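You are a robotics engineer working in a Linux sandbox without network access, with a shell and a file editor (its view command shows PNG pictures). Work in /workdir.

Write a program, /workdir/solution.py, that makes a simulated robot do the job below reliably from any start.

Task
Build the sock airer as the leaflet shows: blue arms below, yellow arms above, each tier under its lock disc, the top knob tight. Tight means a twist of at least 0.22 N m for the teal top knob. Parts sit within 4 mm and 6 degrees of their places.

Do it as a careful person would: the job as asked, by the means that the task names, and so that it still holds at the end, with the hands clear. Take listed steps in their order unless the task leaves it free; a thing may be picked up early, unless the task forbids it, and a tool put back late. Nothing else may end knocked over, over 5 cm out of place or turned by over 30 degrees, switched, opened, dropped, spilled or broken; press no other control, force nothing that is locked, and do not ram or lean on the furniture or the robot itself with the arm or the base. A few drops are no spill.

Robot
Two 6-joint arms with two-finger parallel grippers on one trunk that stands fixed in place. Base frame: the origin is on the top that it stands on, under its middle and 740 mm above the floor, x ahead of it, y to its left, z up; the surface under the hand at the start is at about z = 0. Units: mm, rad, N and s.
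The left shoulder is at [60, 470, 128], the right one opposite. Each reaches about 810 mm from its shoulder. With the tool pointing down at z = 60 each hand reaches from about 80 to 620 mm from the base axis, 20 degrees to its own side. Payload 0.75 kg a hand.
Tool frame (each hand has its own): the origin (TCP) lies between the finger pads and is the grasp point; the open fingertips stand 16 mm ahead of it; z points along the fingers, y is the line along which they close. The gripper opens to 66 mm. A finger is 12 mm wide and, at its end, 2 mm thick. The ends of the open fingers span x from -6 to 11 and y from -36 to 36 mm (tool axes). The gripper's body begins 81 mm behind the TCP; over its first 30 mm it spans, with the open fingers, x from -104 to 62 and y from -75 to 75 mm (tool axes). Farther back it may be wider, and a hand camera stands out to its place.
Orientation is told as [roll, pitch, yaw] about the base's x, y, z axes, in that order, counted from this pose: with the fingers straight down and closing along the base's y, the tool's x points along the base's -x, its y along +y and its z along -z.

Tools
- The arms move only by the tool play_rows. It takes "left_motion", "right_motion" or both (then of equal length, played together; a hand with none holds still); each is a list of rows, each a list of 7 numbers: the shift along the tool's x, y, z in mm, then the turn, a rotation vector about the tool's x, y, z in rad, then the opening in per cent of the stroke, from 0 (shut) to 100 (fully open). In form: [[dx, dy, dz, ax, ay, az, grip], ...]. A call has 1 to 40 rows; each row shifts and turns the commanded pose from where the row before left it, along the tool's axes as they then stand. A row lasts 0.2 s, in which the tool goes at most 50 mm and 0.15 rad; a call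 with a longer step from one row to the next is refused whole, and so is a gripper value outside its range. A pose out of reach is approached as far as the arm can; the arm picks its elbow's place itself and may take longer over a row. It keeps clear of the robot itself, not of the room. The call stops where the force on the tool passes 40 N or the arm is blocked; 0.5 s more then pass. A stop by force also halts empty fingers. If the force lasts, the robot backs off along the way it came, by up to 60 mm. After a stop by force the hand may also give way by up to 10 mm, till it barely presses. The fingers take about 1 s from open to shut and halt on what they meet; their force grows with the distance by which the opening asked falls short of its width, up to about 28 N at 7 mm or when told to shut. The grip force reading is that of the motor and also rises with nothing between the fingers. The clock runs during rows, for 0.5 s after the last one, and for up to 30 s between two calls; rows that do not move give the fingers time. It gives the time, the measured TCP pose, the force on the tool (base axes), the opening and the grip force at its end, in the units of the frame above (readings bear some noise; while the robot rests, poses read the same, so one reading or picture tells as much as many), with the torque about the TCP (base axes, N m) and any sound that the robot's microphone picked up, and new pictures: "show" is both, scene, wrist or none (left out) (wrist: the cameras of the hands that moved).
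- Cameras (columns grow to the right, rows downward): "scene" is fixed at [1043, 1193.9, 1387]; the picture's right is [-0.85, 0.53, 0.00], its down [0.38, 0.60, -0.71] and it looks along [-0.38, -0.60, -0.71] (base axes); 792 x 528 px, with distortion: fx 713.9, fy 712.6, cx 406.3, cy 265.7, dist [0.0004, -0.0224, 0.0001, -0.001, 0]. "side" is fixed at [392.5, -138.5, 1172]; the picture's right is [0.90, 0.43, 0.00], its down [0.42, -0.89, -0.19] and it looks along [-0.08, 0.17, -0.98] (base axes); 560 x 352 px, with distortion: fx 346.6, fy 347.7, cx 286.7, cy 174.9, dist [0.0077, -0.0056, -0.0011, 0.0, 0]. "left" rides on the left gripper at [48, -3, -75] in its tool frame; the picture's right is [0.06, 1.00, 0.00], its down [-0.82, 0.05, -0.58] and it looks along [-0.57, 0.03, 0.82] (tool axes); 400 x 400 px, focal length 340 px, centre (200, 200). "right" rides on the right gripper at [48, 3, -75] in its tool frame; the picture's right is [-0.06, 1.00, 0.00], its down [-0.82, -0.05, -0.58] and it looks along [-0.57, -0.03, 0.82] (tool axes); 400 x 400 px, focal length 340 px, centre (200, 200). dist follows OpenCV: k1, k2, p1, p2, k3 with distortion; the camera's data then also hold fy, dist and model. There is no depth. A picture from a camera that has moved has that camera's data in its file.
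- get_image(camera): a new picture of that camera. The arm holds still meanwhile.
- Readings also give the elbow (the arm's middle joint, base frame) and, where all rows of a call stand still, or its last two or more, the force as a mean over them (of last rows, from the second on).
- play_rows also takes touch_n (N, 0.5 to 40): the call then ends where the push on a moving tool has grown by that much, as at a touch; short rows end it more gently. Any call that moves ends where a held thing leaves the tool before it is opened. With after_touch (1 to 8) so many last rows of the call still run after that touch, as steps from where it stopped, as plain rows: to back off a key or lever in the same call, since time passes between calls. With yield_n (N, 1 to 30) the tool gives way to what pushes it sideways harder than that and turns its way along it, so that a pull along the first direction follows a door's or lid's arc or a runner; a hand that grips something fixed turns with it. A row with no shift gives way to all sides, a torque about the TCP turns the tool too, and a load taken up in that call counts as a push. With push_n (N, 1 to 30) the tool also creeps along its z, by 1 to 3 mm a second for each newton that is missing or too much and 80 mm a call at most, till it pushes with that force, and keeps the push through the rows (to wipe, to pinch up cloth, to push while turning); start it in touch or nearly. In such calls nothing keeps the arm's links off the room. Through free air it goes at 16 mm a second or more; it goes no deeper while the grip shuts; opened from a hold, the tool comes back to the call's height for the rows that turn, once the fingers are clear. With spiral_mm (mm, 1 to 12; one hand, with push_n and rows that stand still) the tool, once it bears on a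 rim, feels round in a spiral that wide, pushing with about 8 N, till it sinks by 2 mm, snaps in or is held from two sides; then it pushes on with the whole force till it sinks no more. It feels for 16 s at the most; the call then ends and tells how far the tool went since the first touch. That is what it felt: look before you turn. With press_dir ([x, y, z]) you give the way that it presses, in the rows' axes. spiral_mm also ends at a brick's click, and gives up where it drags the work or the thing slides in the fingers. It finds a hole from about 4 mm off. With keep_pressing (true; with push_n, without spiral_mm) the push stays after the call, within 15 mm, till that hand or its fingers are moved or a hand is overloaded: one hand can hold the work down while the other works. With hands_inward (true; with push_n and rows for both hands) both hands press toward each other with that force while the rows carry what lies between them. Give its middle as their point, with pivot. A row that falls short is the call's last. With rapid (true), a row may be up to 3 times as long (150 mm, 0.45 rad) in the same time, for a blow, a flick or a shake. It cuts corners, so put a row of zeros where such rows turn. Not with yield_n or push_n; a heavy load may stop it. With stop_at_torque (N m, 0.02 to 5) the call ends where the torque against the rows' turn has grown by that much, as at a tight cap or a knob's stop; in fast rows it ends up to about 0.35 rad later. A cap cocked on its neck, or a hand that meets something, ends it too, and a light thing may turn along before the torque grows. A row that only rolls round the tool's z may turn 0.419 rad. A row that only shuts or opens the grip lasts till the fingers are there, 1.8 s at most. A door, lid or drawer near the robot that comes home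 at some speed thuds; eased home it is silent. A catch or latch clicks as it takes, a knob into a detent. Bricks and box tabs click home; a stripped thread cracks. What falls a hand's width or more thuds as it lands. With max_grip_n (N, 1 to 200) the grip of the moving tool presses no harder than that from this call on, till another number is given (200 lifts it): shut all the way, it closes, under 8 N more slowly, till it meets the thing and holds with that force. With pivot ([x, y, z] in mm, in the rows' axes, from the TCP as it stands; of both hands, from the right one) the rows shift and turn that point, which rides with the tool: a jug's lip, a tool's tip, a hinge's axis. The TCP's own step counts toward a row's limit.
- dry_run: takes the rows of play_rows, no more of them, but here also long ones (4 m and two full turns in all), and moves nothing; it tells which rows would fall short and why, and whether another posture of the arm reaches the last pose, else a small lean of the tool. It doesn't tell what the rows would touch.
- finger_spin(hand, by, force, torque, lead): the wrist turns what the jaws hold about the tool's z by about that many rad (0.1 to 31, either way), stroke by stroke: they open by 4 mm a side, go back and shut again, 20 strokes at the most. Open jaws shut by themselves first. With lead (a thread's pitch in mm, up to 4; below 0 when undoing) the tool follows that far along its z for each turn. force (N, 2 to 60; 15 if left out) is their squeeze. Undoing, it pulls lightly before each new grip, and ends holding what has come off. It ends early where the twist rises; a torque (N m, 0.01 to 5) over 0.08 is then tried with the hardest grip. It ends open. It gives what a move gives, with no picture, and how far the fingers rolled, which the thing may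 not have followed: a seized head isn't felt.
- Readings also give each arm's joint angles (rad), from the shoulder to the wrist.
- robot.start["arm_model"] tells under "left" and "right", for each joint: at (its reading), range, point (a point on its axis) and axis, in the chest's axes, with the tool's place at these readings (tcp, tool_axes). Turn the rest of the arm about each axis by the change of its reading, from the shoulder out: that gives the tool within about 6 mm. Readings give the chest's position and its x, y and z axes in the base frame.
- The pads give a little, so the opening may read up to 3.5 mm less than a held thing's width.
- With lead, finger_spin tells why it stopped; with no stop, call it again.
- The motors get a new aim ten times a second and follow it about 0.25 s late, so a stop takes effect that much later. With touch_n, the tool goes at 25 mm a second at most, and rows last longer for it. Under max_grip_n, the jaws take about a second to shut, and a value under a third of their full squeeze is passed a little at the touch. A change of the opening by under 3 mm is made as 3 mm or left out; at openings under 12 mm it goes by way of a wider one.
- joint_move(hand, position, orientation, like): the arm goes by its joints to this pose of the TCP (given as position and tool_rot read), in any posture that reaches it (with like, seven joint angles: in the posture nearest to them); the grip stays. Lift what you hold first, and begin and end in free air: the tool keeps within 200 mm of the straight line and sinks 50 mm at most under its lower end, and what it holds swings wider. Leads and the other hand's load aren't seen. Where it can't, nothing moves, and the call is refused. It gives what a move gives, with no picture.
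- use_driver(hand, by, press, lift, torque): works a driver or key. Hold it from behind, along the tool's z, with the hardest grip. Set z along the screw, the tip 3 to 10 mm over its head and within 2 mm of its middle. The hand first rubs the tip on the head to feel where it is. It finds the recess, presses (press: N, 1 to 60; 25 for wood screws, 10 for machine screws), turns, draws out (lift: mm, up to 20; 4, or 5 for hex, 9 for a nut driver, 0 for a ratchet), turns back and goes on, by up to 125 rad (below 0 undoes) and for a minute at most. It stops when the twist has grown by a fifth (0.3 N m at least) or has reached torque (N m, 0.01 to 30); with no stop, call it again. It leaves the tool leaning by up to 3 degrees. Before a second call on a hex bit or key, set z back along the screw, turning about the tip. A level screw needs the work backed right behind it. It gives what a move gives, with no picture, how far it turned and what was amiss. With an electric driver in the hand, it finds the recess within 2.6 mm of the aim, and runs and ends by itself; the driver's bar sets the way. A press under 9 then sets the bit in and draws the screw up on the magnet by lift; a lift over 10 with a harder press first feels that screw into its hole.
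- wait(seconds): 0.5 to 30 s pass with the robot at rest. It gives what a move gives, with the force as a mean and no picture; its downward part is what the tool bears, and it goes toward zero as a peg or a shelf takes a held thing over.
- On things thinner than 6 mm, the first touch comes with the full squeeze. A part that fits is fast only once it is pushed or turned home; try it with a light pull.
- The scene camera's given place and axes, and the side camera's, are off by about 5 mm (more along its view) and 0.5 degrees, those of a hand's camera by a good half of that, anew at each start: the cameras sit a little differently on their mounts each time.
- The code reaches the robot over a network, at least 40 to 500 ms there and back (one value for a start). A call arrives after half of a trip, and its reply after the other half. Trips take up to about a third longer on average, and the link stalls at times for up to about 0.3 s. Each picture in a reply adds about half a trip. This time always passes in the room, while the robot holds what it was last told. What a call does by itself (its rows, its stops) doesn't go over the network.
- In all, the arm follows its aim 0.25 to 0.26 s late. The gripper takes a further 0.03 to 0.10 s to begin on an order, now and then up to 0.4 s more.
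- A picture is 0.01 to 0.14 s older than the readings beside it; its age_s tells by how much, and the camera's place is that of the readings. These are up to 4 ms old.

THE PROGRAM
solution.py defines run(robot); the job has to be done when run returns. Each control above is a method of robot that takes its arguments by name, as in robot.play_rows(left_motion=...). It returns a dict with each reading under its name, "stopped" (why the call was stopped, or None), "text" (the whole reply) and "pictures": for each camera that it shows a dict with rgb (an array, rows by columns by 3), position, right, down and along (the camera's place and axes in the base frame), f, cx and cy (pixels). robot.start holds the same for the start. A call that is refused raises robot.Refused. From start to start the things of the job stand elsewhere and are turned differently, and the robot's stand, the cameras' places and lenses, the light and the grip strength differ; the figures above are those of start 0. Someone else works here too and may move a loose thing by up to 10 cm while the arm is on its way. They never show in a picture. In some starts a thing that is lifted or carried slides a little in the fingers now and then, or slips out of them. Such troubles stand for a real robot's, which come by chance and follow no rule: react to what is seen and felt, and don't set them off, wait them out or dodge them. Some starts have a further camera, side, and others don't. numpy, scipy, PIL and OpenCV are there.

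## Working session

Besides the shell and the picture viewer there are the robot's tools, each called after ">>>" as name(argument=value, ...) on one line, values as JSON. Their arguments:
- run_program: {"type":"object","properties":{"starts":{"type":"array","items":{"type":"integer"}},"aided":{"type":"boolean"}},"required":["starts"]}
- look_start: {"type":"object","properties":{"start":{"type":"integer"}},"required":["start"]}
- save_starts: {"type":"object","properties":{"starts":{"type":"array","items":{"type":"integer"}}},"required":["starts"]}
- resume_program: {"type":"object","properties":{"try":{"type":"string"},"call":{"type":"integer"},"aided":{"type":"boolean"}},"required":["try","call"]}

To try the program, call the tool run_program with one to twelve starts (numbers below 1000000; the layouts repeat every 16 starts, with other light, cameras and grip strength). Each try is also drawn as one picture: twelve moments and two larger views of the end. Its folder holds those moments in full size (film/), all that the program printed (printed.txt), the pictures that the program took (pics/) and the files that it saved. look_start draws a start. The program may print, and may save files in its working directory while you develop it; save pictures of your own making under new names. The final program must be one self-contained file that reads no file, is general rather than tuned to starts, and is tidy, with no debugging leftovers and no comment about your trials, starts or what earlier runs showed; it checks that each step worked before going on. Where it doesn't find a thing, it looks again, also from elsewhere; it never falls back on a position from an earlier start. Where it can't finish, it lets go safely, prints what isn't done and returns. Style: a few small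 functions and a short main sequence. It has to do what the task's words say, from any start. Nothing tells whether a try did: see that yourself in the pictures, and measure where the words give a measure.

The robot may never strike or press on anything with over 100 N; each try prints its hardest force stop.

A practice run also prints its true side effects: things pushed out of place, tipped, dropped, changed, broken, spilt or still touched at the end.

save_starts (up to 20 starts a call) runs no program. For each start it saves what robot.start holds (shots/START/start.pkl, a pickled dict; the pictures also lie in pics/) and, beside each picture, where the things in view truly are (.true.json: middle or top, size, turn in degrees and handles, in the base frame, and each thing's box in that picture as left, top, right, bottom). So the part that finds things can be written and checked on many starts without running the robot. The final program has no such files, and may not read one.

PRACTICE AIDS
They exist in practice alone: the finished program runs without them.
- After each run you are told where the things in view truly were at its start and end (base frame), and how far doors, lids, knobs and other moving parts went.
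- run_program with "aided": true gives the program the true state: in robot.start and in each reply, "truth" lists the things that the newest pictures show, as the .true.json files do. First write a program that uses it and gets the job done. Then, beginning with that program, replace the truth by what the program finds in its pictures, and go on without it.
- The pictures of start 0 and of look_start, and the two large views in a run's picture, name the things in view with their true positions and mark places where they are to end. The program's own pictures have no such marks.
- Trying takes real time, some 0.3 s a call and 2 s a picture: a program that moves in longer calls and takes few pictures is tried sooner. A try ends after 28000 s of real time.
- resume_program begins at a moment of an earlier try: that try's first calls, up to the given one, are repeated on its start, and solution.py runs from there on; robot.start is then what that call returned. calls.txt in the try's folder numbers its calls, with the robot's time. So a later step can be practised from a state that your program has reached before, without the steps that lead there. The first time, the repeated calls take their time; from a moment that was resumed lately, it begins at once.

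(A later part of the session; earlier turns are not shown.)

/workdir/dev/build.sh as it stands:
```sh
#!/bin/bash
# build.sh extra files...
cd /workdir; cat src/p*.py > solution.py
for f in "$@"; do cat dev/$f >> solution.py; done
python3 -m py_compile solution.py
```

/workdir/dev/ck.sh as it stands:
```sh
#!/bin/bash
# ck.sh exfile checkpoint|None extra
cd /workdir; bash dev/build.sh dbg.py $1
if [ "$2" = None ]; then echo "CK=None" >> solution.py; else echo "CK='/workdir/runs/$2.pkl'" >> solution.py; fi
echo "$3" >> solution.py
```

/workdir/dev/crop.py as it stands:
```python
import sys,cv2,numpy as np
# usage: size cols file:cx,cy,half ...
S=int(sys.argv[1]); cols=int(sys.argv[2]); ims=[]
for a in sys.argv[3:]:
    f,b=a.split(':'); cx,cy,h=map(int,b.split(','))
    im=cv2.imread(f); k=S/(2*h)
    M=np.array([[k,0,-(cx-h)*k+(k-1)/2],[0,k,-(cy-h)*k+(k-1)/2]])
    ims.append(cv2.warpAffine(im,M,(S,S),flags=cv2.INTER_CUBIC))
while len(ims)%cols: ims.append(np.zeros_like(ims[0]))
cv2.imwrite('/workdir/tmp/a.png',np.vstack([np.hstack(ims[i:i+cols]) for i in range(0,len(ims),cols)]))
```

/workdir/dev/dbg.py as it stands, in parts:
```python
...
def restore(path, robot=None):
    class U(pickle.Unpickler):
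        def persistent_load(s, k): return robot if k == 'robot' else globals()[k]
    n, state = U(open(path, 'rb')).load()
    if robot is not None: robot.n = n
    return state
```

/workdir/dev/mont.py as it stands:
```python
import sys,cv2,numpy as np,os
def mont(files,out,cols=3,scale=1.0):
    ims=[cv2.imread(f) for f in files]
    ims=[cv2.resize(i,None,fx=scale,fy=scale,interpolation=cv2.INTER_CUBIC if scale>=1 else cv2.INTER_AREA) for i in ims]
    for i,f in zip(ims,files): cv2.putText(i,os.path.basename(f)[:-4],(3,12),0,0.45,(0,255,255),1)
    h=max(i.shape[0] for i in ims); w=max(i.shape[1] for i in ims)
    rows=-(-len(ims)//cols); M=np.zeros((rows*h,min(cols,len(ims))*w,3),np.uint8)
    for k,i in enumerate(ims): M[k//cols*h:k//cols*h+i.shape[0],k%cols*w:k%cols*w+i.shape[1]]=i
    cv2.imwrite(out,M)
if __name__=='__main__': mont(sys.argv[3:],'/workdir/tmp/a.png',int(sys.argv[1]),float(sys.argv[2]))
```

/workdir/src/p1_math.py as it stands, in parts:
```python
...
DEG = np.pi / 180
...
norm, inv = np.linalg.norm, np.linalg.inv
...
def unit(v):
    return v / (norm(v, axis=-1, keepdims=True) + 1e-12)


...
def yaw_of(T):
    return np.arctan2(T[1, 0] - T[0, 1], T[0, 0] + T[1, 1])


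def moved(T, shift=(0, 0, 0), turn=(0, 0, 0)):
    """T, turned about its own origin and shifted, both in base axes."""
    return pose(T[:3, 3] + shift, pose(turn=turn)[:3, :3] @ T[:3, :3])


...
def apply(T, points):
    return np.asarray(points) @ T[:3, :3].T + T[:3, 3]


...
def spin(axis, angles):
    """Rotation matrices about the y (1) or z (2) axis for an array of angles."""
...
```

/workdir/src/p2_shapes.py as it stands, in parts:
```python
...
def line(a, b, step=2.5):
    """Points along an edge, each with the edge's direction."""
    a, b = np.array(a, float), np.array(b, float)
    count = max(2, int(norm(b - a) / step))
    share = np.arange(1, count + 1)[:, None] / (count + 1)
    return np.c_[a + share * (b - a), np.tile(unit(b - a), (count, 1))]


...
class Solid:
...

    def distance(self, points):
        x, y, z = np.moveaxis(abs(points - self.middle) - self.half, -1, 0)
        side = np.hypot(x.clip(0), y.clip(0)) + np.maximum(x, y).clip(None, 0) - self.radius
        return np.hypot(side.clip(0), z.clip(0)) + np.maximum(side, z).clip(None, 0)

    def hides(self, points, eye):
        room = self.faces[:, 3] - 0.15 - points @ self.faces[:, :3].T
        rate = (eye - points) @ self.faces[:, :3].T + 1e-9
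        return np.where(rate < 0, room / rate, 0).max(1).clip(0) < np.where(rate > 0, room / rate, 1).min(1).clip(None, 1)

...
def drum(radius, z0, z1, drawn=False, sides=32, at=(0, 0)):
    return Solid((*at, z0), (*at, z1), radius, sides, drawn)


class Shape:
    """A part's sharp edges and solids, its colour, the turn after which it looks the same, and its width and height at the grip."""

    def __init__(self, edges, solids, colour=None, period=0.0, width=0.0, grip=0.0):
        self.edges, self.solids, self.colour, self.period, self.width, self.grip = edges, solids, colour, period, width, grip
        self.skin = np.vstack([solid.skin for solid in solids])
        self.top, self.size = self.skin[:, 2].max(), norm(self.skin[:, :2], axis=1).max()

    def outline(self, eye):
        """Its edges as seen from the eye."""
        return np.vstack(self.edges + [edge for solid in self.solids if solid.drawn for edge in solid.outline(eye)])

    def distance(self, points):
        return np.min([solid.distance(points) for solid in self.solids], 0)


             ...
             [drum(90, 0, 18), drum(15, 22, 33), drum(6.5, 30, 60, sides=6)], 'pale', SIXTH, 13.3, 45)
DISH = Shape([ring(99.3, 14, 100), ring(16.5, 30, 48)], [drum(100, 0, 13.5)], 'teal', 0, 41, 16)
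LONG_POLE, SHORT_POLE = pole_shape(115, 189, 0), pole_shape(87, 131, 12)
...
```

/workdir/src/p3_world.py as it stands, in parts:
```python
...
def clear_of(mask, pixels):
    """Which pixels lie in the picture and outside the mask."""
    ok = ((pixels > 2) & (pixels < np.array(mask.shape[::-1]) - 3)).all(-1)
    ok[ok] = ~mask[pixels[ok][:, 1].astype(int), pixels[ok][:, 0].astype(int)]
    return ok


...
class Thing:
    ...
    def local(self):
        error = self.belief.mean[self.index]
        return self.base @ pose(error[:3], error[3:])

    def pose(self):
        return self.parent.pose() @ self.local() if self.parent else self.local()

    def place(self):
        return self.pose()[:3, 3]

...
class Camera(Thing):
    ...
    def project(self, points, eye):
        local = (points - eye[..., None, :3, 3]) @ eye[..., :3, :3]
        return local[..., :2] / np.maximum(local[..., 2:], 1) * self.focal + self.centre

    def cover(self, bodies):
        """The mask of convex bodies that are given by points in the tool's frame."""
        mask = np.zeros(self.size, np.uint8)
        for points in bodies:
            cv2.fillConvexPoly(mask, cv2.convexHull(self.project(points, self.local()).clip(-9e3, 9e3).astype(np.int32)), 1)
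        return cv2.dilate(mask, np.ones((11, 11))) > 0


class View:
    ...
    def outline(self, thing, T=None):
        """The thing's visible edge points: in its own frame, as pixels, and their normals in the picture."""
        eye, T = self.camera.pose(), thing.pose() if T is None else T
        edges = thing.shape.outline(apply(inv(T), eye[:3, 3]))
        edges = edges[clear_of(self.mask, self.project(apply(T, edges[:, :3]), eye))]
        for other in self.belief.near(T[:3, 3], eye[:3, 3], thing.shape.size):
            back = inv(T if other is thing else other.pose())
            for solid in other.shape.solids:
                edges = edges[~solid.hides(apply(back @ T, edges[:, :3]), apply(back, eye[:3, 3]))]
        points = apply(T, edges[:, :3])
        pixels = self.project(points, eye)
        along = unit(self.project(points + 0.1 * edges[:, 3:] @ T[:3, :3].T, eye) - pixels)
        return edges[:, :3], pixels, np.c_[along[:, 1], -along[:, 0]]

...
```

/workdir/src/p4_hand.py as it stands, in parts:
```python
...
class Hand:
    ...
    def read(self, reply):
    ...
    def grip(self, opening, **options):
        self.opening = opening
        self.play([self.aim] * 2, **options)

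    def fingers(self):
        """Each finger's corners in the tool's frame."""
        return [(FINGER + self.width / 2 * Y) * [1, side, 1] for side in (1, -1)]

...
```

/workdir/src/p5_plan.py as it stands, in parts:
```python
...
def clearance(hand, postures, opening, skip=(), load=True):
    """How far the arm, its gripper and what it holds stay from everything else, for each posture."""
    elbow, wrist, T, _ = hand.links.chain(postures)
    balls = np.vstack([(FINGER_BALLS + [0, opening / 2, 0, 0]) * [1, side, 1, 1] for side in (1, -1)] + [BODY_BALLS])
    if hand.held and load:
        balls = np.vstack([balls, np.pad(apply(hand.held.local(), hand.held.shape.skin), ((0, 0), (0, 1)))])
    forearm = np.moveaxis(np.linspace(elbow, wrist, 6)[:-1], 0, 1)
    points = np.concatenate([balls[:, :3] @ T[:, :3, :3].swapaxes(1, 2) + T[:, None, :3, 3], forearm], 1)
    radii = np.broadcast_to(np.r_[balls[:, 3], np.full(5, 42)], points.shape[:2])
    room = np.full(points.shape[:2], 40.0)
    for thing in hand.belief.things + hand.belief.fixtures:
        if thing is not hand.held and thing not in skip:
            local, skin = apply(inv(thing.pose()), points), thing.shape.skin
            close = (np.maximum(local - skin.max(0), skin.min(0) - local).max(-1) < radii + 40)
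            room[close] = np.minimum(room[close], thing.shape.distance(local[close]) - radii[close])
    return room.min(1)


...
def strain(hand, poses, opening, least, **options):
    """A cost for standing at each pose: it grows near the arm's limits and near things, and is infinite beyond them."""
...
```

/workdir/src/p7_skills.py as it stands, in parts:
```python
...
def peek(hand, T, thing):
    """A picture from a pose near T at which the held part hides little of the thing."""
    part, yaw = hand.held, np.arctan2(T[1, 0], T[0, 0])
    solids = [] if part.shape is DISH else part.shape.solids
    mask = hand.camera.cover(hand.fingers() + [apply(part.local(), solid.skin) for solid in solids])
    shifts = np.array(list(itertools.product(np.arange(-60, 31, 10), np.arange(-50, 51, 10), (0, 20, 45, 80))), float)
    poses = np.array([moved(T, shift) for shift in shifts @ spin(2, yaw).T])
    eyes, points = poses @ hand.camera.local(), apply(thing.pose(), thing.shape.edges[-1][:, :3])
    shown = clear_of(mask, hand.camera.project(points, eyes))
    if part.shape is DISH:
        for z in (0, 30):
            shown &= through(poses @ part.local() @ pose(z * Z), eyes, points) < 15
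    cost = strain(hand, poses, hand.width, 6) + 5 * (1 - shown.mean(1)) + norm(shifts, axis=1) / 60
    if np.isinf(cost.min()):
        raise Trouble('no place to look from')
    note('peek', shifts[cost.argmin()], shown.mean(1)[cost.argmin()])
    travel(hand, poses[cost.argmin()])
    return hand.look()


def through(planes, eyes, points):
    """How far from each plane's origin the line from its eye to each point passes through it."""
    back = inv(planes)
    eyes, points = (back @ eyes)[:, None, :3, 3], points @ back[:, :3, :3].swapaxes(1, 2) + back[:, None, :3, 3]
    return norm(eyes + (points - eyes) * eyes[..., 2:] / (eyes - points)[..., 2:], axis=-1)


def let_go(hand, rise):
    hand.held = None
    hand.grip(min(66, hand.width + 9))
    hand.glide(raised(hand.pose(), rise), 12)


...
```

View /workdir/tmp/a.png

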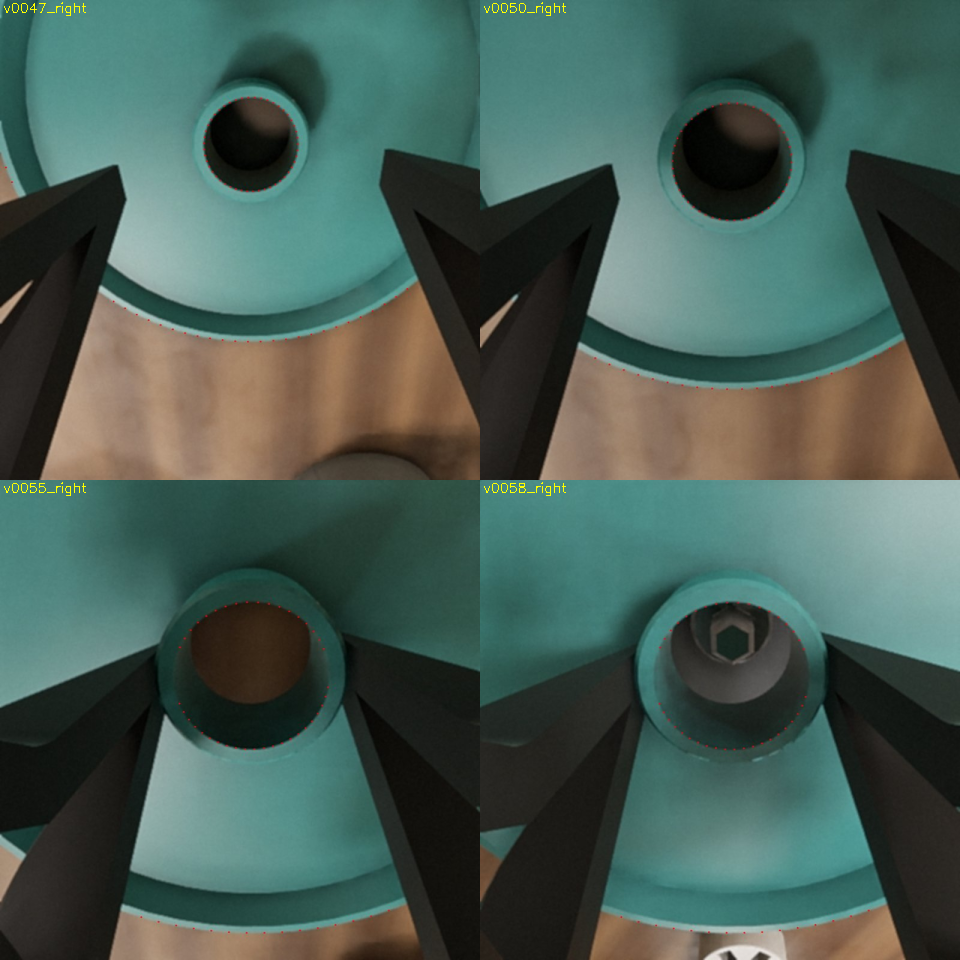

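```bash
cd /workdir && python3 - <<'E'
import re
def sub(f,a,b):
    s=open(f).read(); assert a in s,(f,a); open(f,'w').write(s.replace(a,b))
sub('src/p2_shapes.py',"""        return np.where(rate < 0, room / rate, 0).max(1).clip(0) < np.where(rate > 0, room / rate, 1).min(1).clip(None, 1)""",
"""        return np.where(rate < 0, room / rate, 0).max(-1).clip(0) < np.where(rate > 0, room / rate, 1).min(-1).clip(None, 1)""")
sub('src/p2_shapes.py','''    """A part's sharp edges and solids, its colour, the turn after which it looks the same, and its width and height at the grip."""

    def __init__(self, edges, solids, colour=None, period=0.0, width=0.0, grip=0.0):
        self.edges, self.solids, self.colour, self.period, self.width, self.grip = edges, solids, colour, period, width, grip
''','''    """A part's sharp edges and solids, its colour, the turn after which it looks the same, its width and height at the grip, its bore."""

    def __init__(self, edges, solids, colour=None, period=0.0, width=0.0, grip=0.0, bore=0.0):
        self.edges, self.solids, self.colour, self.period = edges, solids, colour, period
        self.width, self.grip, self.bore = width, grip, bore
''')
sub('src/p2_shapes.py','''    def distance(self, points):
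        return np.min([solid.distance(points) for solid in self.solids], 0)
''','''    def distance(self, points):
        return np.min([solid.distance(points) for solid in self.solids], 0)

    def hides(self, points, eye):
        """Which points it hides from the eye."""
        rise = (eye - points)[..., 2:]
        passes = [norm((points + (eye - points) * ((z - points[..., 2:]) / rise).clip(0))[..., :2], axis=-1) for z in (0, self.top)]
        return np.any([solid.hides(points, eye) for solid in self.solids], 0) & (np.max(passes, 0) >= self.bore)
''')
sub('src/p2_shapes.py',"[drum(100, 0, 13.5)], 'teal', 0, 41, 16)","[drum(100, 0, 13.5), drum(16.4, 0, 30)], 'teal', 0, 41, 16, 15.5)")
sub('src/p3_world.py','''            for solid in other.shape.solids:
                edges = edges[~solid.hides(apply(back @ T, edges[:, :3]), apply(back, eye[:3, 3]))]
''','''            edges = edges[~other.shape.hides(apply(back @ T, edges[:, :3]), apply(back, eye[:3, 3]))]
''')
sub('src/p1_math.py','''    return np.asarray(points) @ T[:3, :3].T + T[:3, 3]''','''    """Points moved by a pose, or by each of many."""
    return np.asarray(points) @ T[..., :3, :3].swapaxes(-1, -2) + (T[:3, 3] if T.ndim == 2 else T[..., None, :3, 3])''')
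s=open('src/p7_skills.py').read()
a=s.index("    solids = [] if part.shape is DISH"); b=s.index("    cost = strain(hand, poses, hand.width, 6) + 5")
s=s[:a]+'''    shifts = np.array(list(itertools.product(np.arange(-60, 31, 10), np.arange(-50, 51, 10), (0, 20, 45, 80))), float)
    poses = np.array([moved(T, shift) for shift in shifts @ spin(2, yaw).T])
    eyes, points = poses @ hand.camera.local(), apply(thing.pose(), thing.shape.edges[-1][:, :3])
    shown = clear_of(hand.camera.cover(hand.fingers()), hand.camera.project(points, eyes))
    back, wider = inv(poses @ part.local()), points + 2 * unit((points - thing.place()) * [1, 1, 0])
    shown &= ~part.shape.hides(apply(back, wider), (back @ eyes)[:, None, :3, 3])
'''+s[b:]
a=s.index("def through("); b=s.index("def let_go(")
s=s[:a]+s[b:]
open('src/p7_skills.py','w').write(s)
sub('src/p5_plan.py',"np.concatenate([balls[:, :3] @ T[:, :3, :3].swapaxes(1, 2) + T[:, None, :3, 3], forearm], 1)","np.concatenate([apply(T, balls[:, :3]), forearm], 1)")
E
bash dev/ck.sh ex10.py 013_start15/ck0044 LAST=5; python3 dev/replay.py runs/017_start15; cat tmp/notes.txt | tail -8
```

```text
[55] see right dish(0.93,55,0.1mm,0.2d)
[55] HOLD dish [-0.08 -0.01  0.  ] [0.04 0.16 0.02]
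[55] peek [0. 0. 0.] 0.9722222222222222
[58] see right dish(0.96,54,0.0mm,0.0d)
[58] HOLD dish [-0.04 -0.   -0.02] [0.02 0.04 0.01]
[58] see right !foot(0.66,64,0.0mm,0.0d)
[58] see right foot(0.80,63,4.1mm,8.3d)
[58] see rightreplay ends at 15: play_rows
```

```bash
cd /workdir && python3 dev/crop.py 800 1 tmp/v0058_right.jpg:420,270,110; cat > tmp/s.py <<'E'
exec(open('/workdir/dev/lib.py').read())
B,hands,parts=restore('runs/013_start15/ck0044.pkl')
f=parts[0]; print(f.place(), yaw_of(f.pose())/DEG%60, np.sqrt(np.diag(B.cov)[f.index]))
E
python3 tmp/s.py
```

```text
[173.47  73.42  -0.44] 19.328108607291224 [2.36 2.5  0.27 0.   0.   0.05]
```

View /workdir/tmp/a.png

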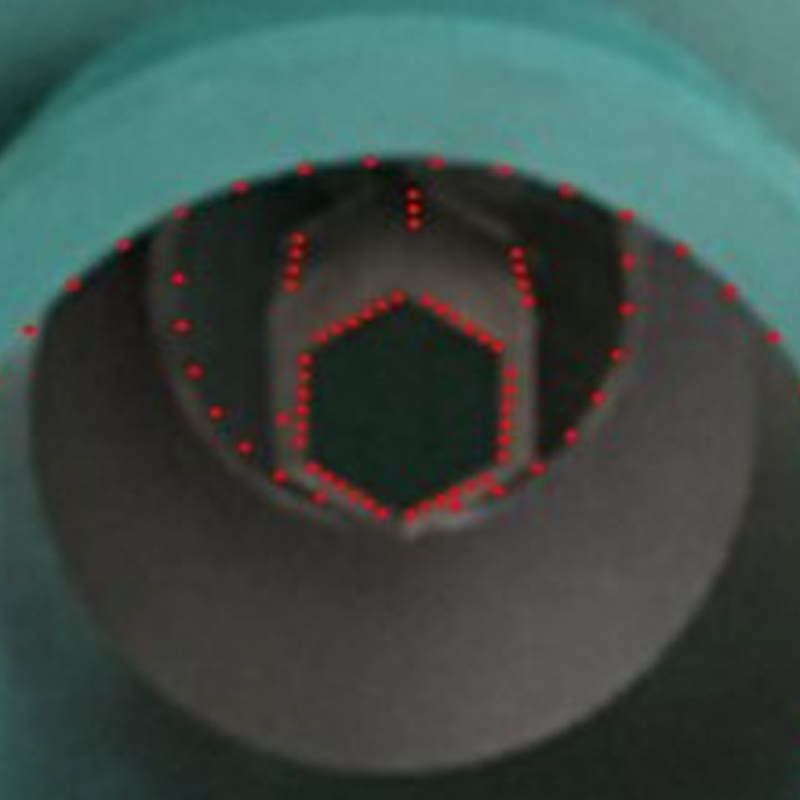

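```bash
cd /workdir && cat > tmp/lay.py <<'E'
import json,glob,cv2,numpy as np
K=0.3; ims=[]
for k in range(16):
    L=[]
    for f in glob.glob(f'/workdir/shots/{k}/pics/*.true.json'):
        d=json.load(open(f)); L+= d if isinstance(d,list) else d.get('things',d)
    im=np.full((230,380,3),255,np.uint8)
    P=lambda x,y:(int(190-y*K),int(180-x*K))
    for t in L:
        x,y=t['centre'][:2]; n=t['name']; a=np.radians(t['yaw'])
        if 'arm' in n:
            l=72 if 'blue' in n else 49; d=np.array([np.cos(a),np.sin(a)])*l
            cv2.line(im,P(x-d[0],y-d[1]),P(x+d[0],y+d[1]),(255,0,0) if 'blue' in n else (0,180,220),2)
        else:
            r={'foot':90,'dish':100,'hub':29,'disc':29,'pole':13,'knob':16}.get(n.split()[-1],10)
            c={'foot':(150,150,150),'dish':(160,160,0),'hub':(0,0,255),'disc':(0,0,0),'pole':(255,0,255) if 'short' in n else (0,128,0),'knob':(160,160,0)}.get(n.split()[-1],(0,255,0))
            cv2.circle(im,P(x,y),int(r*K),c,1,cv2.LINE_AA)
    for y in (470,-470): cv2.circle(im,P(60,y),int(115*K),(80,80,80),-1)
    cv2.circle(im,P(0,0),int(48*K),(80,80,80),-1)
    for j in range(6):
        a=np.radians(30+60*j); cv2.line(im,P(185,55),P(185+157*np.cos(a),55+157*np.sin(a)),(255,200,200),1)
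    cv2.circle(im,P(185,55),int(235*K),(200,230,200),1)
    cv2.putText(im,str(k),(3,14),0,0.5,(0,0,0)); cv2.rectangle(im,(0,0),(379,229),(0,0,0)); ims.append(im)
cv2.imwrite('tmp/a.png',np.vstack([np.hstack(ims[i:i+4]) for i in range(0,16,4)]))
E
python3 tmp/lay.py
```

```text
(no output)
```

View /workdir/tmp/a.png

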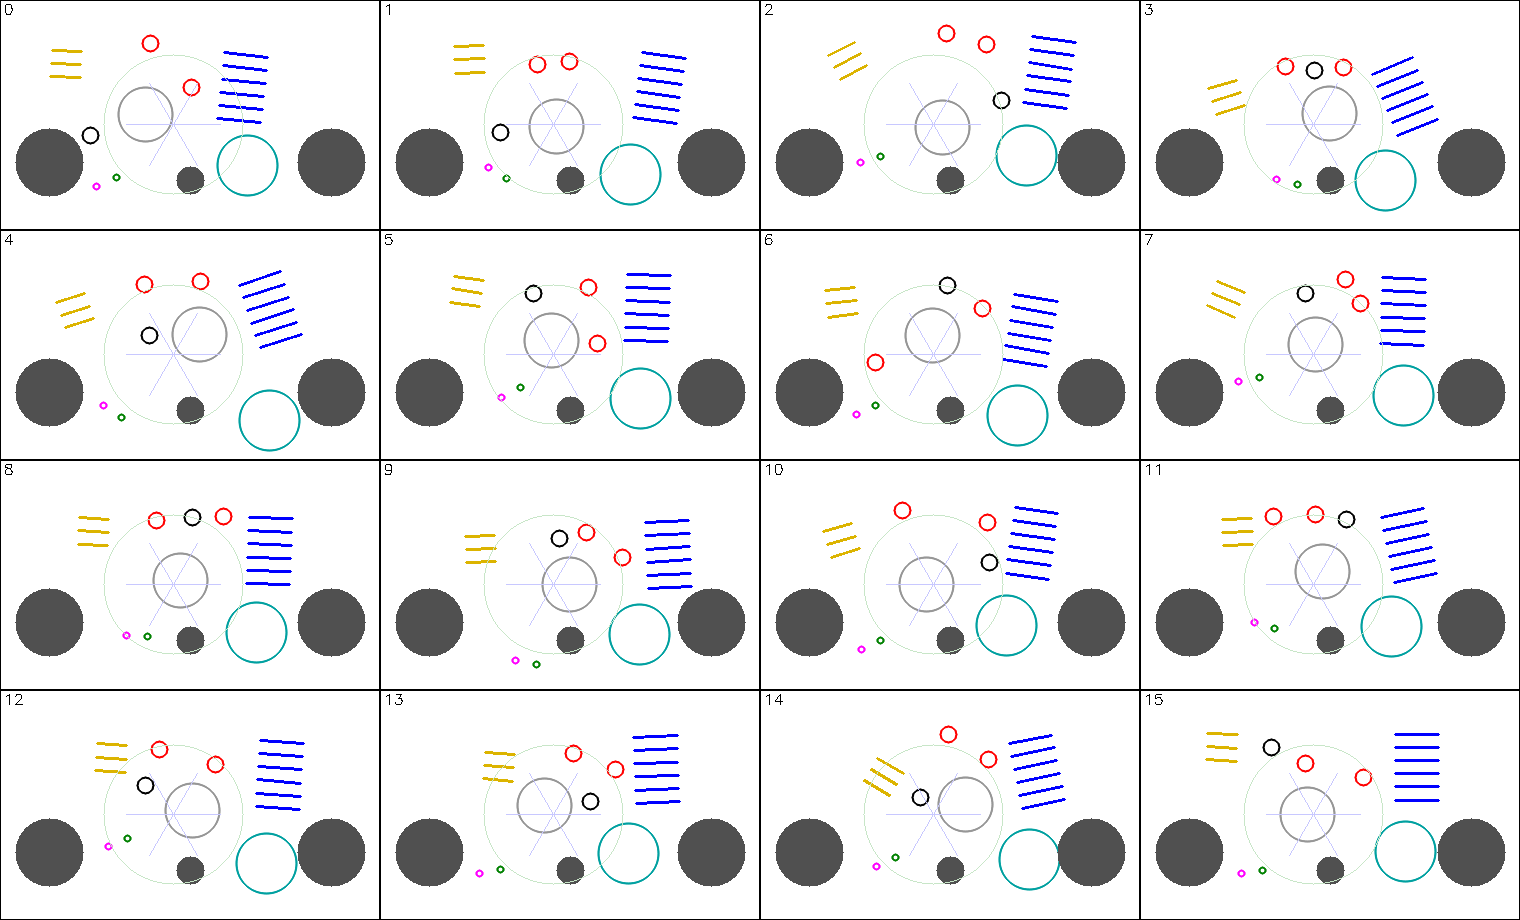

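```bash
cd /workdir && bash dev/ck.sh ex10.py 013_start15/ck0044 LAST=11
```

```text
(no output)
```

>>> resume_program(try="013_start15", call=44, aided=true)

```text
start 15: the program ran to its end; ended at 556 s after 184 calls; force stops 0; side effects: sa long2 is still touched; picture: runs/018_start15/film.png
truly, at the start (base frame, mm): airer foot middle [184.0, 75.0, 31.0], turned 93.0 degrees; teal drip dish middle [62.0, -250.0, 15.0], turned 86.0 degrees; long airer pole middle [-2.0, 226.0, 111.0], turned 97.0 degrees; white hub middle [309.0, -110.0, 12.0], turned -90.0 degrees; long blue arm middle [453.0, -289.0, 33.0], turned 90.0 degrees; long blue arm middle [409.0, -290.0, 33.0], turned 90.0 degrees; long blue arm middle [365.0, -290.0, 33.0], turned 90.0 degrees; long blue arm middle [321.0, -290.0, 33.0], turned 90.0 degrees; long blue arm middle [277.0, -290.0, 33.0], turned 90.0 degrees; long blue arm middle [233.0, -291.0, 33.0], turned 90.0 degrees; grey lock disc middle [409.0, 196.0, 5.0], turned -140.0 degrees; short airer pole middle [-10.0, 295.0, 88.0], turned 97.0 degrees; white hub middle [356.0, 82.0, 12.0], turned -85.0 degrees; short yellow arm middle [453.0, 358.0, 33.0], turned 87.0 degrees; short yellow arm middle [409.0, 360.0, 33.0], turned 87.0 degrees; short yellow arm middle [365.0, 362.0, 33.0], turned 87.0 degrees
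truly, at the end (base frame, mm): airer foot middle [184.0, 75.0, 31.0], turned 93.0 degrees; teal drip dish middle [183.0, 75.0, 37.0], turned -58.0 degrees; long airer pole middle [184.0, 76.0, 129.0], turned 32.0 degrees; white hub middle [183.0, 77.0, 162.0], turned -28.0 degrees; long blue arm middle [453.0, -289.0, 33.0], turned 90.0 degrees; long blue arm middle [259.0, 123.0, 198.0], turned 33.0 degrees; long blue arm middle [365.0, -290.0, 33.0], turned 90.0 degrees; long blue arm middle [180.0, 161.0, 153.0], turned 92.0 degrees; long blue arm middle [277.0, -290.0, 33.0], turned 90.0 degrees; long blue arm middle [233.0, -291.0, 33.0], turned 90.0 degrees; grey lock disc middle [409.0, 196.0, 5.0], turned -140.0 degrees; short airer pole middle [-10.0, 296.0, 88.0], turned 97.0 degrees; white hub middle [356.0, 82.0, 12.0], turned -85.0 degrees; short yellow arm middle [453.0, 358.0, 33.0], turned 87.0 degrees; short yellow arm middle [409.0, 360.0, 33.0], turned 87.0 degrees; short yellow arm middle [365.0, 362.0, 33.0], turned 87.0 degrees
the blue does not go in
```

```bash
cd /workdir; cut -c1-220 runs/018_start15/notes.txt | head -150
```

```text
[44] PLAN dish right 0.14096434319391546 [ 0.    5.04 27.3 ] 10.000000000000012 [-0.   -0.98  0.17]
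[47] see right dish(0.99,75,3.0mm,0.3d)
[50] see right dish(1.00,69,0.3mm,0.2d)
[52] at grasp right t 223.1 [  50.53 -246.28   28.13] err [0.09 0.77 0.55] [ 0.08  0.07 -0.36] F [0.5 0.1 1.6] T [-0.09  0.02 -0.05] w 59.1
[54] lifted right t 226.5 [  50.29 -246.     71.68]  F [ 0.   1.3 -4.5] T [ 0.09 -0.01  0.03] w 41.1
[55] see right dish(0.93,55,0.1mm,0.2d)
[55] HOLD dish [-0.14 -0.01 -0.07] [0.07 0.23 0.04]
[55] peek [10.  0.  0.] 1.0
[58] see right dish(0.97,55,0.1mm,0.0d)
[58] HOLD dish [-0.08 -0.    0.  ] [0.02 0.03 0.01]
[58] see right !foot(0.69,76,0.0mm,0.0d)
[58] see right foot(0.75,76,4.5mm,1.9d)
[58] see right
[60]    level 54 [ 0.14 -0.59 -5.9 ]
[61]    level 48 [-0.14 -1.17 -2.1 ]
[66]    level 43 [-0.89 -0.86  0.12]
[67]    level 35.0 [-0.47 -0.88 -1.71] [-0.8 -1.9 -1.3]
[68]    level 25.3 [-0.16 -1.96 -4.09] [-2.  -4.  -0.4]
[69]    level 1.2 [-0.46  0.07 -0.57] [ 0.8 -1.3  0.3]
[70]    level -3.0 [-0.14  0.47  2.99] [-0.2 -0.7  9.9]
[70] SEATED dish -0.008917056263907597 0
[71] see right dish(0.99,55,0.0mm,0.0d)
[74] see right dish(1.00,67,0.8mm,0.9d) foot(0.65,73,0.5mm,0.9d)
[74] RESULT dish [ 0.62 -0.15  0.1 ] [ 0.07 -0.06 -0.  ]
[74] CHECKPOINT
[74]    truth [('teal drip', [183.0, 75.0, 37.0], -58.0, 0)]
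[74] PLAN long left 0.019024984093854846 [  4.36   2.52 182.3 ] 10.000000000000012 [-0.85 -0.49  0.17]
[77] see left long(0.87,113,0.7mm,0.6d)
[79] see left long(0.76,113,0.3mm,0.2d)
[81] at grasp left t 274.8 [-16.21 226.82 198.15] err [-0.04  0.29 -0.01] [-0.23  0.09  0.08] F [-1.3 -0.8  1.5] T [ 0.14  0.   -0.01] w 30.9
[83] lifted left t 278.2 [-15.37 228.1  243.46]  F [ 1.   0.6 -3.3] T [-0.09  0.04 -0.01] w 13.2
[84] see left long(0.76,75,0.9mm,0.3d)
[84] HOLD long [ 0.04  0.05 -0.24] [-0.1   0.21 -0.09]
[84] peek [-20.   0.   0.] 1.0
[87] see left long(0.76,75,0.2mm,0.1d)
[87] HOLD long [-0.06  0.01  0.11] [ 0.02  0.02 -0.09]
[87] see left !foot(0.72,75,0.0mm,0.0d)
[87] see left foot(0.77,76,3.4mm,4.8d)
[87] see left dish(0.97,74,2.0mm,0.6d)
[89]    level 42 [ 1.9   0.69 -1.17]
[90]    level 36 [-0.76 -0.47 -0.79]
[91]    level 31 [ 0.11 -0.11 -0.78]
[92]    level 22.2 [-0.25  0.61 -0.67] [ 1.8 -6.1  0.6]
[93]    level 13.6 [-0.24 -3.43  6.4 ] [ 1.2 -1.9 12.6]
[94]    WRIGGLE 14.0 [0.13 0.09 0.17] [ 1.5 -4.   2.1]
[95]    level -3.0 [-0.53 -9.81 15.83] [-0.1 -1.1 19.9]
[96]    WRIGGLE 6.8 [-0.52  0.15  0.05] [ 0.3 -2.5 -2.6]
[97]    level -3.0 [-0.01 -4.52  9.26] [ 0.2  1.3 15.3]
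[98]    WRIGGLE 0.3 [-0.61  0.22  0.55] [ 1.8 -6.   1.2]
[98] SEATED long 0.8114883410700884 0
[99] see left long(0.71,75,0.1mm,0.2d)
[102] see left long(0.82,116,0.7mm,7.3d) dish(0.97,71,0.7mm,4.2d)
[102] RESULT long [-0.03 -0.13 -0.21] [ 0.02 -0.26  3.07]
[102] CHECKPOINT
[102]    truth [('long aire', [183.0, 75.0, 129.0], 34.0, 0), ('long blue', [453.0, -289.0, 33.0], 90.0, 0), ('long blue', [409.0, -290.0, 33.0], 90.0, 0), ('long blue', [365.0, -290.0, 33.0], 90.0, 0), ('long blue', [32
[102] PLAN hub right 0.23630374910270024 [-6.69 -1.79 22.25] 19.999999999999993 [0.91 0.24 0.34]
[105] see right !hub(0.54,150,0.0mm,0.0d)
[105] see right hub(0.98,150,2.9mm,14.2d)
[107] see right hub(0.94,150,0.7mm,0.4d)
[109] at grasp right t 337.9 [ 294.18 -113.76   23.15] err [0.56 0.72 0.41] [ 0.21 -0.18  0.09] F [-0.8  0.2 -0.3] T [-0.07 -0.04 -0.01] w 66.0
[111] lifted right t 341.6 [ 292.66 -114.18   66.76]  F [ 0.4 -0.1 -2.8] T [ 0.07 -0.03  0.03] w 57.0
[112] see right hub(0.75,132,0.8mm,0.4d)
[112] HOLD hub [-0.21  0.05  0.57] [0.15 0.34 0.06]
[112] peek [-40. -30.   0.] 1.0
[114] see right hub(0.76,132,0.2mm,0.1d)
[114] HOLD hub [-0.09  0.01  0.13] [-0.   -0.01 -0.06]
[114] see right long(0.94,87,1.7mm,0.9d)
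[114] see right
[116]    level 88 [-0.69  0.71 -3.39]
[117]    level 82 [-0.71  0.26 -2.83]
[118]    level 77 [ 0.23 -0.22 -1.56]
[119]    level 67.4 [ 0.18 -1.05 -0.96] [0.6 8.2 2. ]
[120]    level 58.5 [ 0.46 -1.18 -1.44] [0.7 7.4 2. ]
[121]    level 37.0 [ 0.29 -0.83  0.05] [0.5 5.3 0.5]
[122]    level 17.0 [ 0.06 -0.8  -0.28] [1.1 7.1 0.7]
[123]    level -3.0 [2.2  0.3  2.46] [ 0.2  0.5 12. ]
[123] SEATED hub -0.5387270214264106 0
[124] see right hub(0.66,99,0.0mm,0.0d)
[127] see right hub(0.88,136,1.1mm,0.7d) long(0.82,64,0.7mm,0.1d)
[127] RESULT hub [-0.16 -0.39  0.05] [ 0.1  -0.06  0.57]
[127] CHECKPOINT
[127]    truth [('white hub', [183.0, 75.0, 161.0], -25.0, 0), ('white hub', [356.0, 82.0, 12.0], -85.0, 0)]
[127] PLAN blue right 1.3625716955332485 [ 9.08  0.   14.75] 19.999999999999993 [ 0.94 -0.    0.34]
[131] see right blue(0.86,53,1.9mm,0.0d)
[134] see right blue(0.90,49,0.2mm,0.0d)
[137] at grasp right t 388.6 [ 310.85 -353.52   64.66] err [-0.04 -0.19 -0.03] [-0.03 -0.01 -0.21] F [1.2 0.4 2.5] T [-0.05  0.08  0.05] w 27.0
[139] lifted right t 391.8 [ 312.79 -353.55  110.4 ]  F [ 0.   0.1 -2.3] T [ 0.03 -0.05 -0.01] w 9.0
[140] see right blue(0.94,33,0.2mm,0.2d)
[140] HOLD blue [0.12 0.13 0.1 ] [0.   0.03 0.19]
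[140] peek [-60. -40.  20.] 1.0
[143] see right blue(0.79,34,0.1mm,0.0d)
[143] HOLD blue [-0.08  0.03 -0.02] [ 0.02  0.01 -0.04]
[143] see right hub(0.74,133,0.7mm,0.3d)
[143] see right long(0.69,72,0.2mm,0.1d)
[146]    level 34 [-0.34  0.12 -4.56]
[147]    level 28 [-0.46 -0.43 -2.3 ]
[152]    level 23 [-1.32  0.39  0.77]
[153]    level 15.0 [ 0.33 -0.4  -1.37] [1.7 8.2 1.8]
[154]    level 5.6 [ 0.42  0.07 -1.  ] [1.7 8.1 2.5]
[155]    level -3.0 [0.7  0.73 3.49] [3.2 7.  3.9]
[155] SEATED blue 0.4867024042291348 0
[156] see right blue(0.83,33,0.0mm,0.0d)
[159] see right blue(0.82,53,0.7mm,1.6d) hub(0.70,43,0.3mm,0.2d) long(0.71,72,0.5mm,0.2d)
[159] RESULT blue [-0.01  0.54  0.64] [-0.16  3.86 -1.78]
[159] CHECKPOINT
[159]    truth [('long blue', [453.0, -289.0, 33.0], 90.0, 0), ('long blue', [409.0, -290.0, 33.0], 90.0, 0), ('long blue', [365.0, -290.0, 33.0], 90.0, 0), ('long blue', [176.0, 160.0, 154.0], 95.0, 4), ('long blue', [2
[159] PLAN blue right 1.3990945729481739 [ 7.4   0.   13.39] 29.99999999999999 [ 0.87 -0.    0.5 ]
[162] see right blue(0.92,61,0.8mm,0.7d)
[165] see right blue(0.91,53,0.1mm,0.1d)
[167] at grasp right t 431.4 [ 399.76 -355.81   64.22] err [0.25 0.08 1.09] [0.02 0.07 0.04] F [ 0.2 -1.3  1.2] T [-0.01  0.07  0.04] w 26.7
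[169] lifted right t 434.8 [ 402.05 -355.92  109.67]  F [ 0.7  0.2 -3. ] T [ 0.03 -0.08 -0.08] w 9.0
[170] see right blue(1.00,35,0.2mm,0.1d)
[170] HOLD blue [-0.06  0.15 -0.05] [0.03 0.   0.04]
[170] peek [-60. -50.   0.] 1.0
[174] see right !blue(0.71,35,0.0mm,0.0d)
[174] see right blue(0.95,42,2.2mm,9.2d)
[174] HOLD blue [-1.17  0.24  0.38] [ 0.01 -9.17  0.1 ]
[174] see right hub(0.78,120,1.2mm,0.5d)
[174] see right long(0.91,72,0.4mm,0.1d)
[177]    level 34 [-2.23  0.25 -3.89]
[178]    level 28 [-0.1  -0.66 -2.47]
[183]    level 23 [-0.77 -0.79 -1.2 ]
[184]    level 13.8 [2.95 1.71 7.25] [ 0.7  2.4 10.7]
[185]    WRIGGLE 15.0 [1.7  0.25 6.38] [0.  3.6 2.4]
[186]    WRIGGLE 15.4 [1.03 0.91 5.84] [-0.7  5.2  4.7]
[187]    WRIGGLE 15.3 [ 1.4 -0.4  6.1] [0.4 6.7 3.4]
[188] peek [-60. -50.   0.] 0.8452380952380952
[191] see right blue(0.95,42,0.1mm,0.1d)
[191] HOLD blue [-0.05  0.02  0.09] [ 0.   -0.1  -0.03]
[191] see right !hub(0.65,105,0.0mm,0.0d)
[191] see right hub(0.87,96,2.5mm,2.6d)
[191] see right long(0.81,76,2.4mm,0.1d)
[195]    level 34 [ 0.02  0.71 -0.94]
[196]    level 28 [ 0.24 -0.22 -1.47]
[197]    level 23 [ 0.52  0.2  -0.25]
[198]    level 14.8 [2.   0.24 7.34] [0.1 5.5 5.2]
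[199]    WRIGGLE 16.1 [1.3  0.05 5.87] [-0.4  5.4  4.6]
[200]    WRIGGLE 16.0 [ 1.59 -1.79  6.25] [0.8 3.7 4.5]
[201]    WRIGGLE 16.2 [ 1.15 -0.83  5.85] [0.1 5.7 4.3]
[202] peek [-60. -50.   0.] 0.8571428571428571
[205] see right blue(0.97,42,0.1mm,0.1d)
[205] HOLD blue [-0.06  0.02  0.09] [ 0.01 -0.04 -0.03]
[205] see right hub(0.80,108,1.8mm,0.5d)
[205] see right long(0.80,76,0.2mm,0.2d)
[208]    level 34 [-1.59 -1.11 -4.12]
[209]    level 28 [ 0.18 -0.07 -2.31]
[210]    level 23 [-0.52  0.08 -0.63]
[211]    level 14.4 [2.15 2.52 6.96] [-0.4  2.7  9.5]
[212]    WRIGGLE 15.3 [1.51 0.14 6.42] [-0.1  4.3  3. ]
[213]    WRIGGLE 15.8 [ 1.59 -0.29  6.06] [0.4 3.1 1.8]
```

```bash
cd /workdir && cut -c1-220 runs/018_start15/notes.txt | tail -n +151; cd runs/018_start15; python3 ../../dev/mont.py 3 0.62 v0143_right.jpg v0170_right.jpg v0174_right.jpg v0191_right.jpg v0205_right.jpg v0159_right.jpg
```

```text
[214]    WRIGGLE 15.8 [1.71 0.15 5.92] [-0.2  4.   2.6]
[215] peek [-60. -50.   0.] 0.8571428571428571
[218] see right blue(0.98,42,0.2mm,0.0d)
[218] HOLD blue [-0.12  0.03  0.16] [ 0.01  0.01 -0.05]
[218] see right hub(0.80,111,1.2mm,0.5d)
[218] see right long(0.76,76,0.2mm,0.1d)
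[221]    level 34 [-1.24 -1.23 -4.44]
[222]    level 28 [ 1.06 -0.48 -4.51]
[223]    level 23 [ 0.54 -0.14 -0.7 ]
[224]    level 14.3 [0.71 0.27 7.3 ] [0.3 5.  5.1]
[225]    WRIGGLE 15.6 [ 1.3  -0.22  5.96] [0.1 6.  4.4]
[226]    WRIGGLE 15.6 [ 1.84 -0.79  5.77] [0.9 5.2 3.6]
[227]    WRIGGLE 15.3 [ 1.96 -0.27  6.02] [-0.1  6.4  3.7]
```

View /workdir/tmp/a.png

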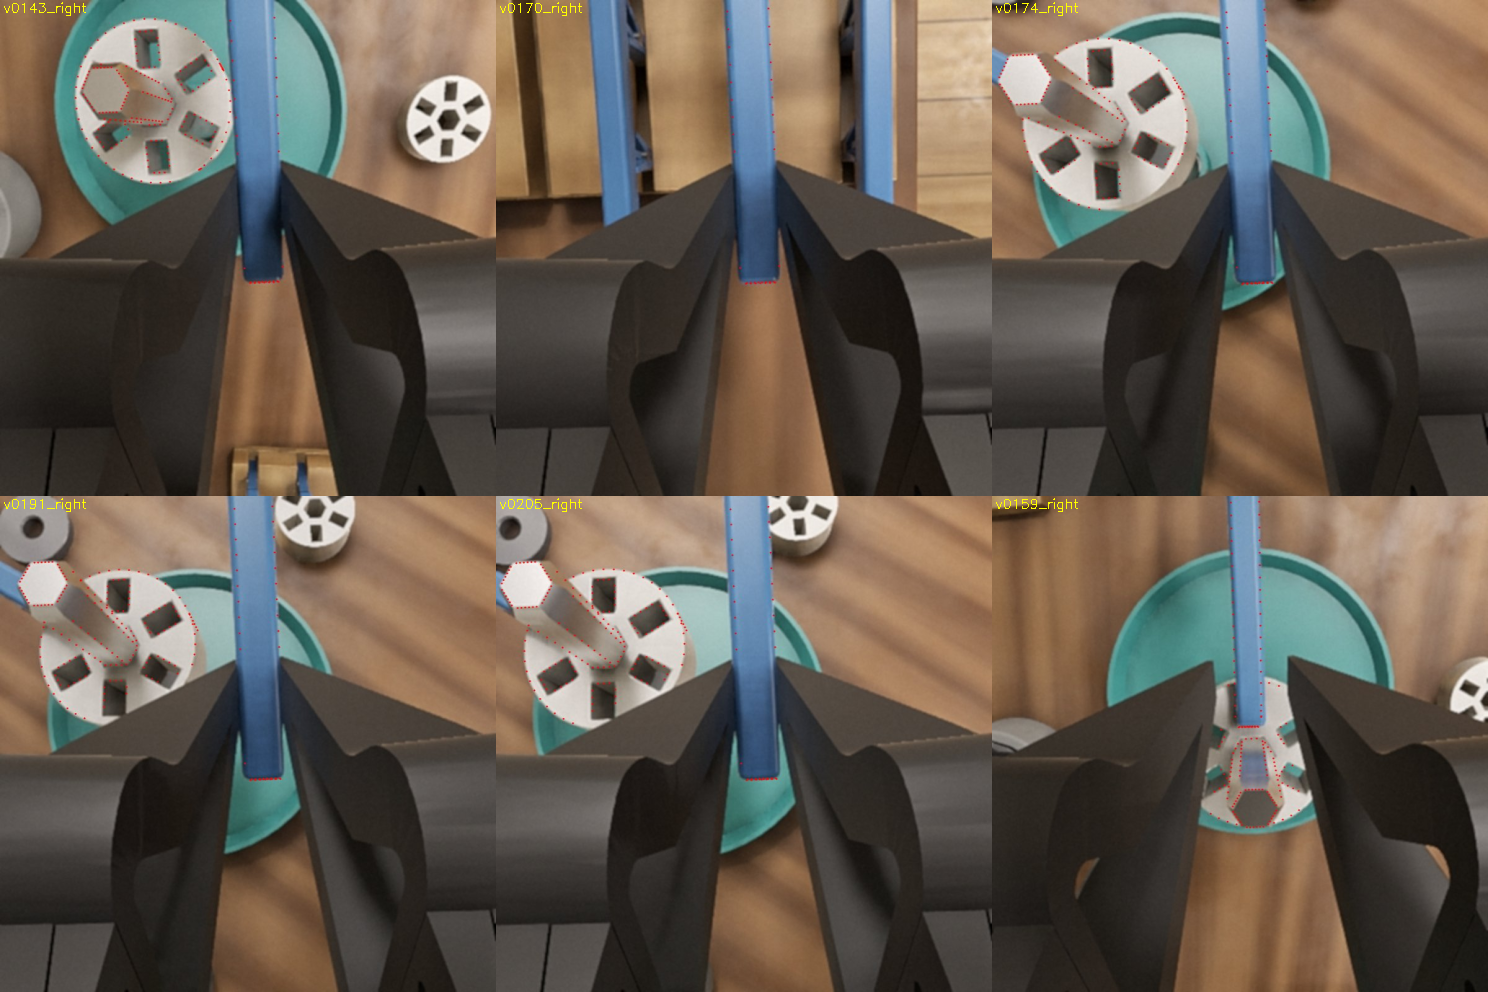

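```bash
cd /workdir/runs/018_start15; python3 ../../dev/crop.py 700 2 v0170_right.jpg:425,120,120 v0174_right.jpg:425,120,120 v0170_right.jpg:425,360,120 v0174_right.jpg:425,360,120
```

```text
(no output)
```

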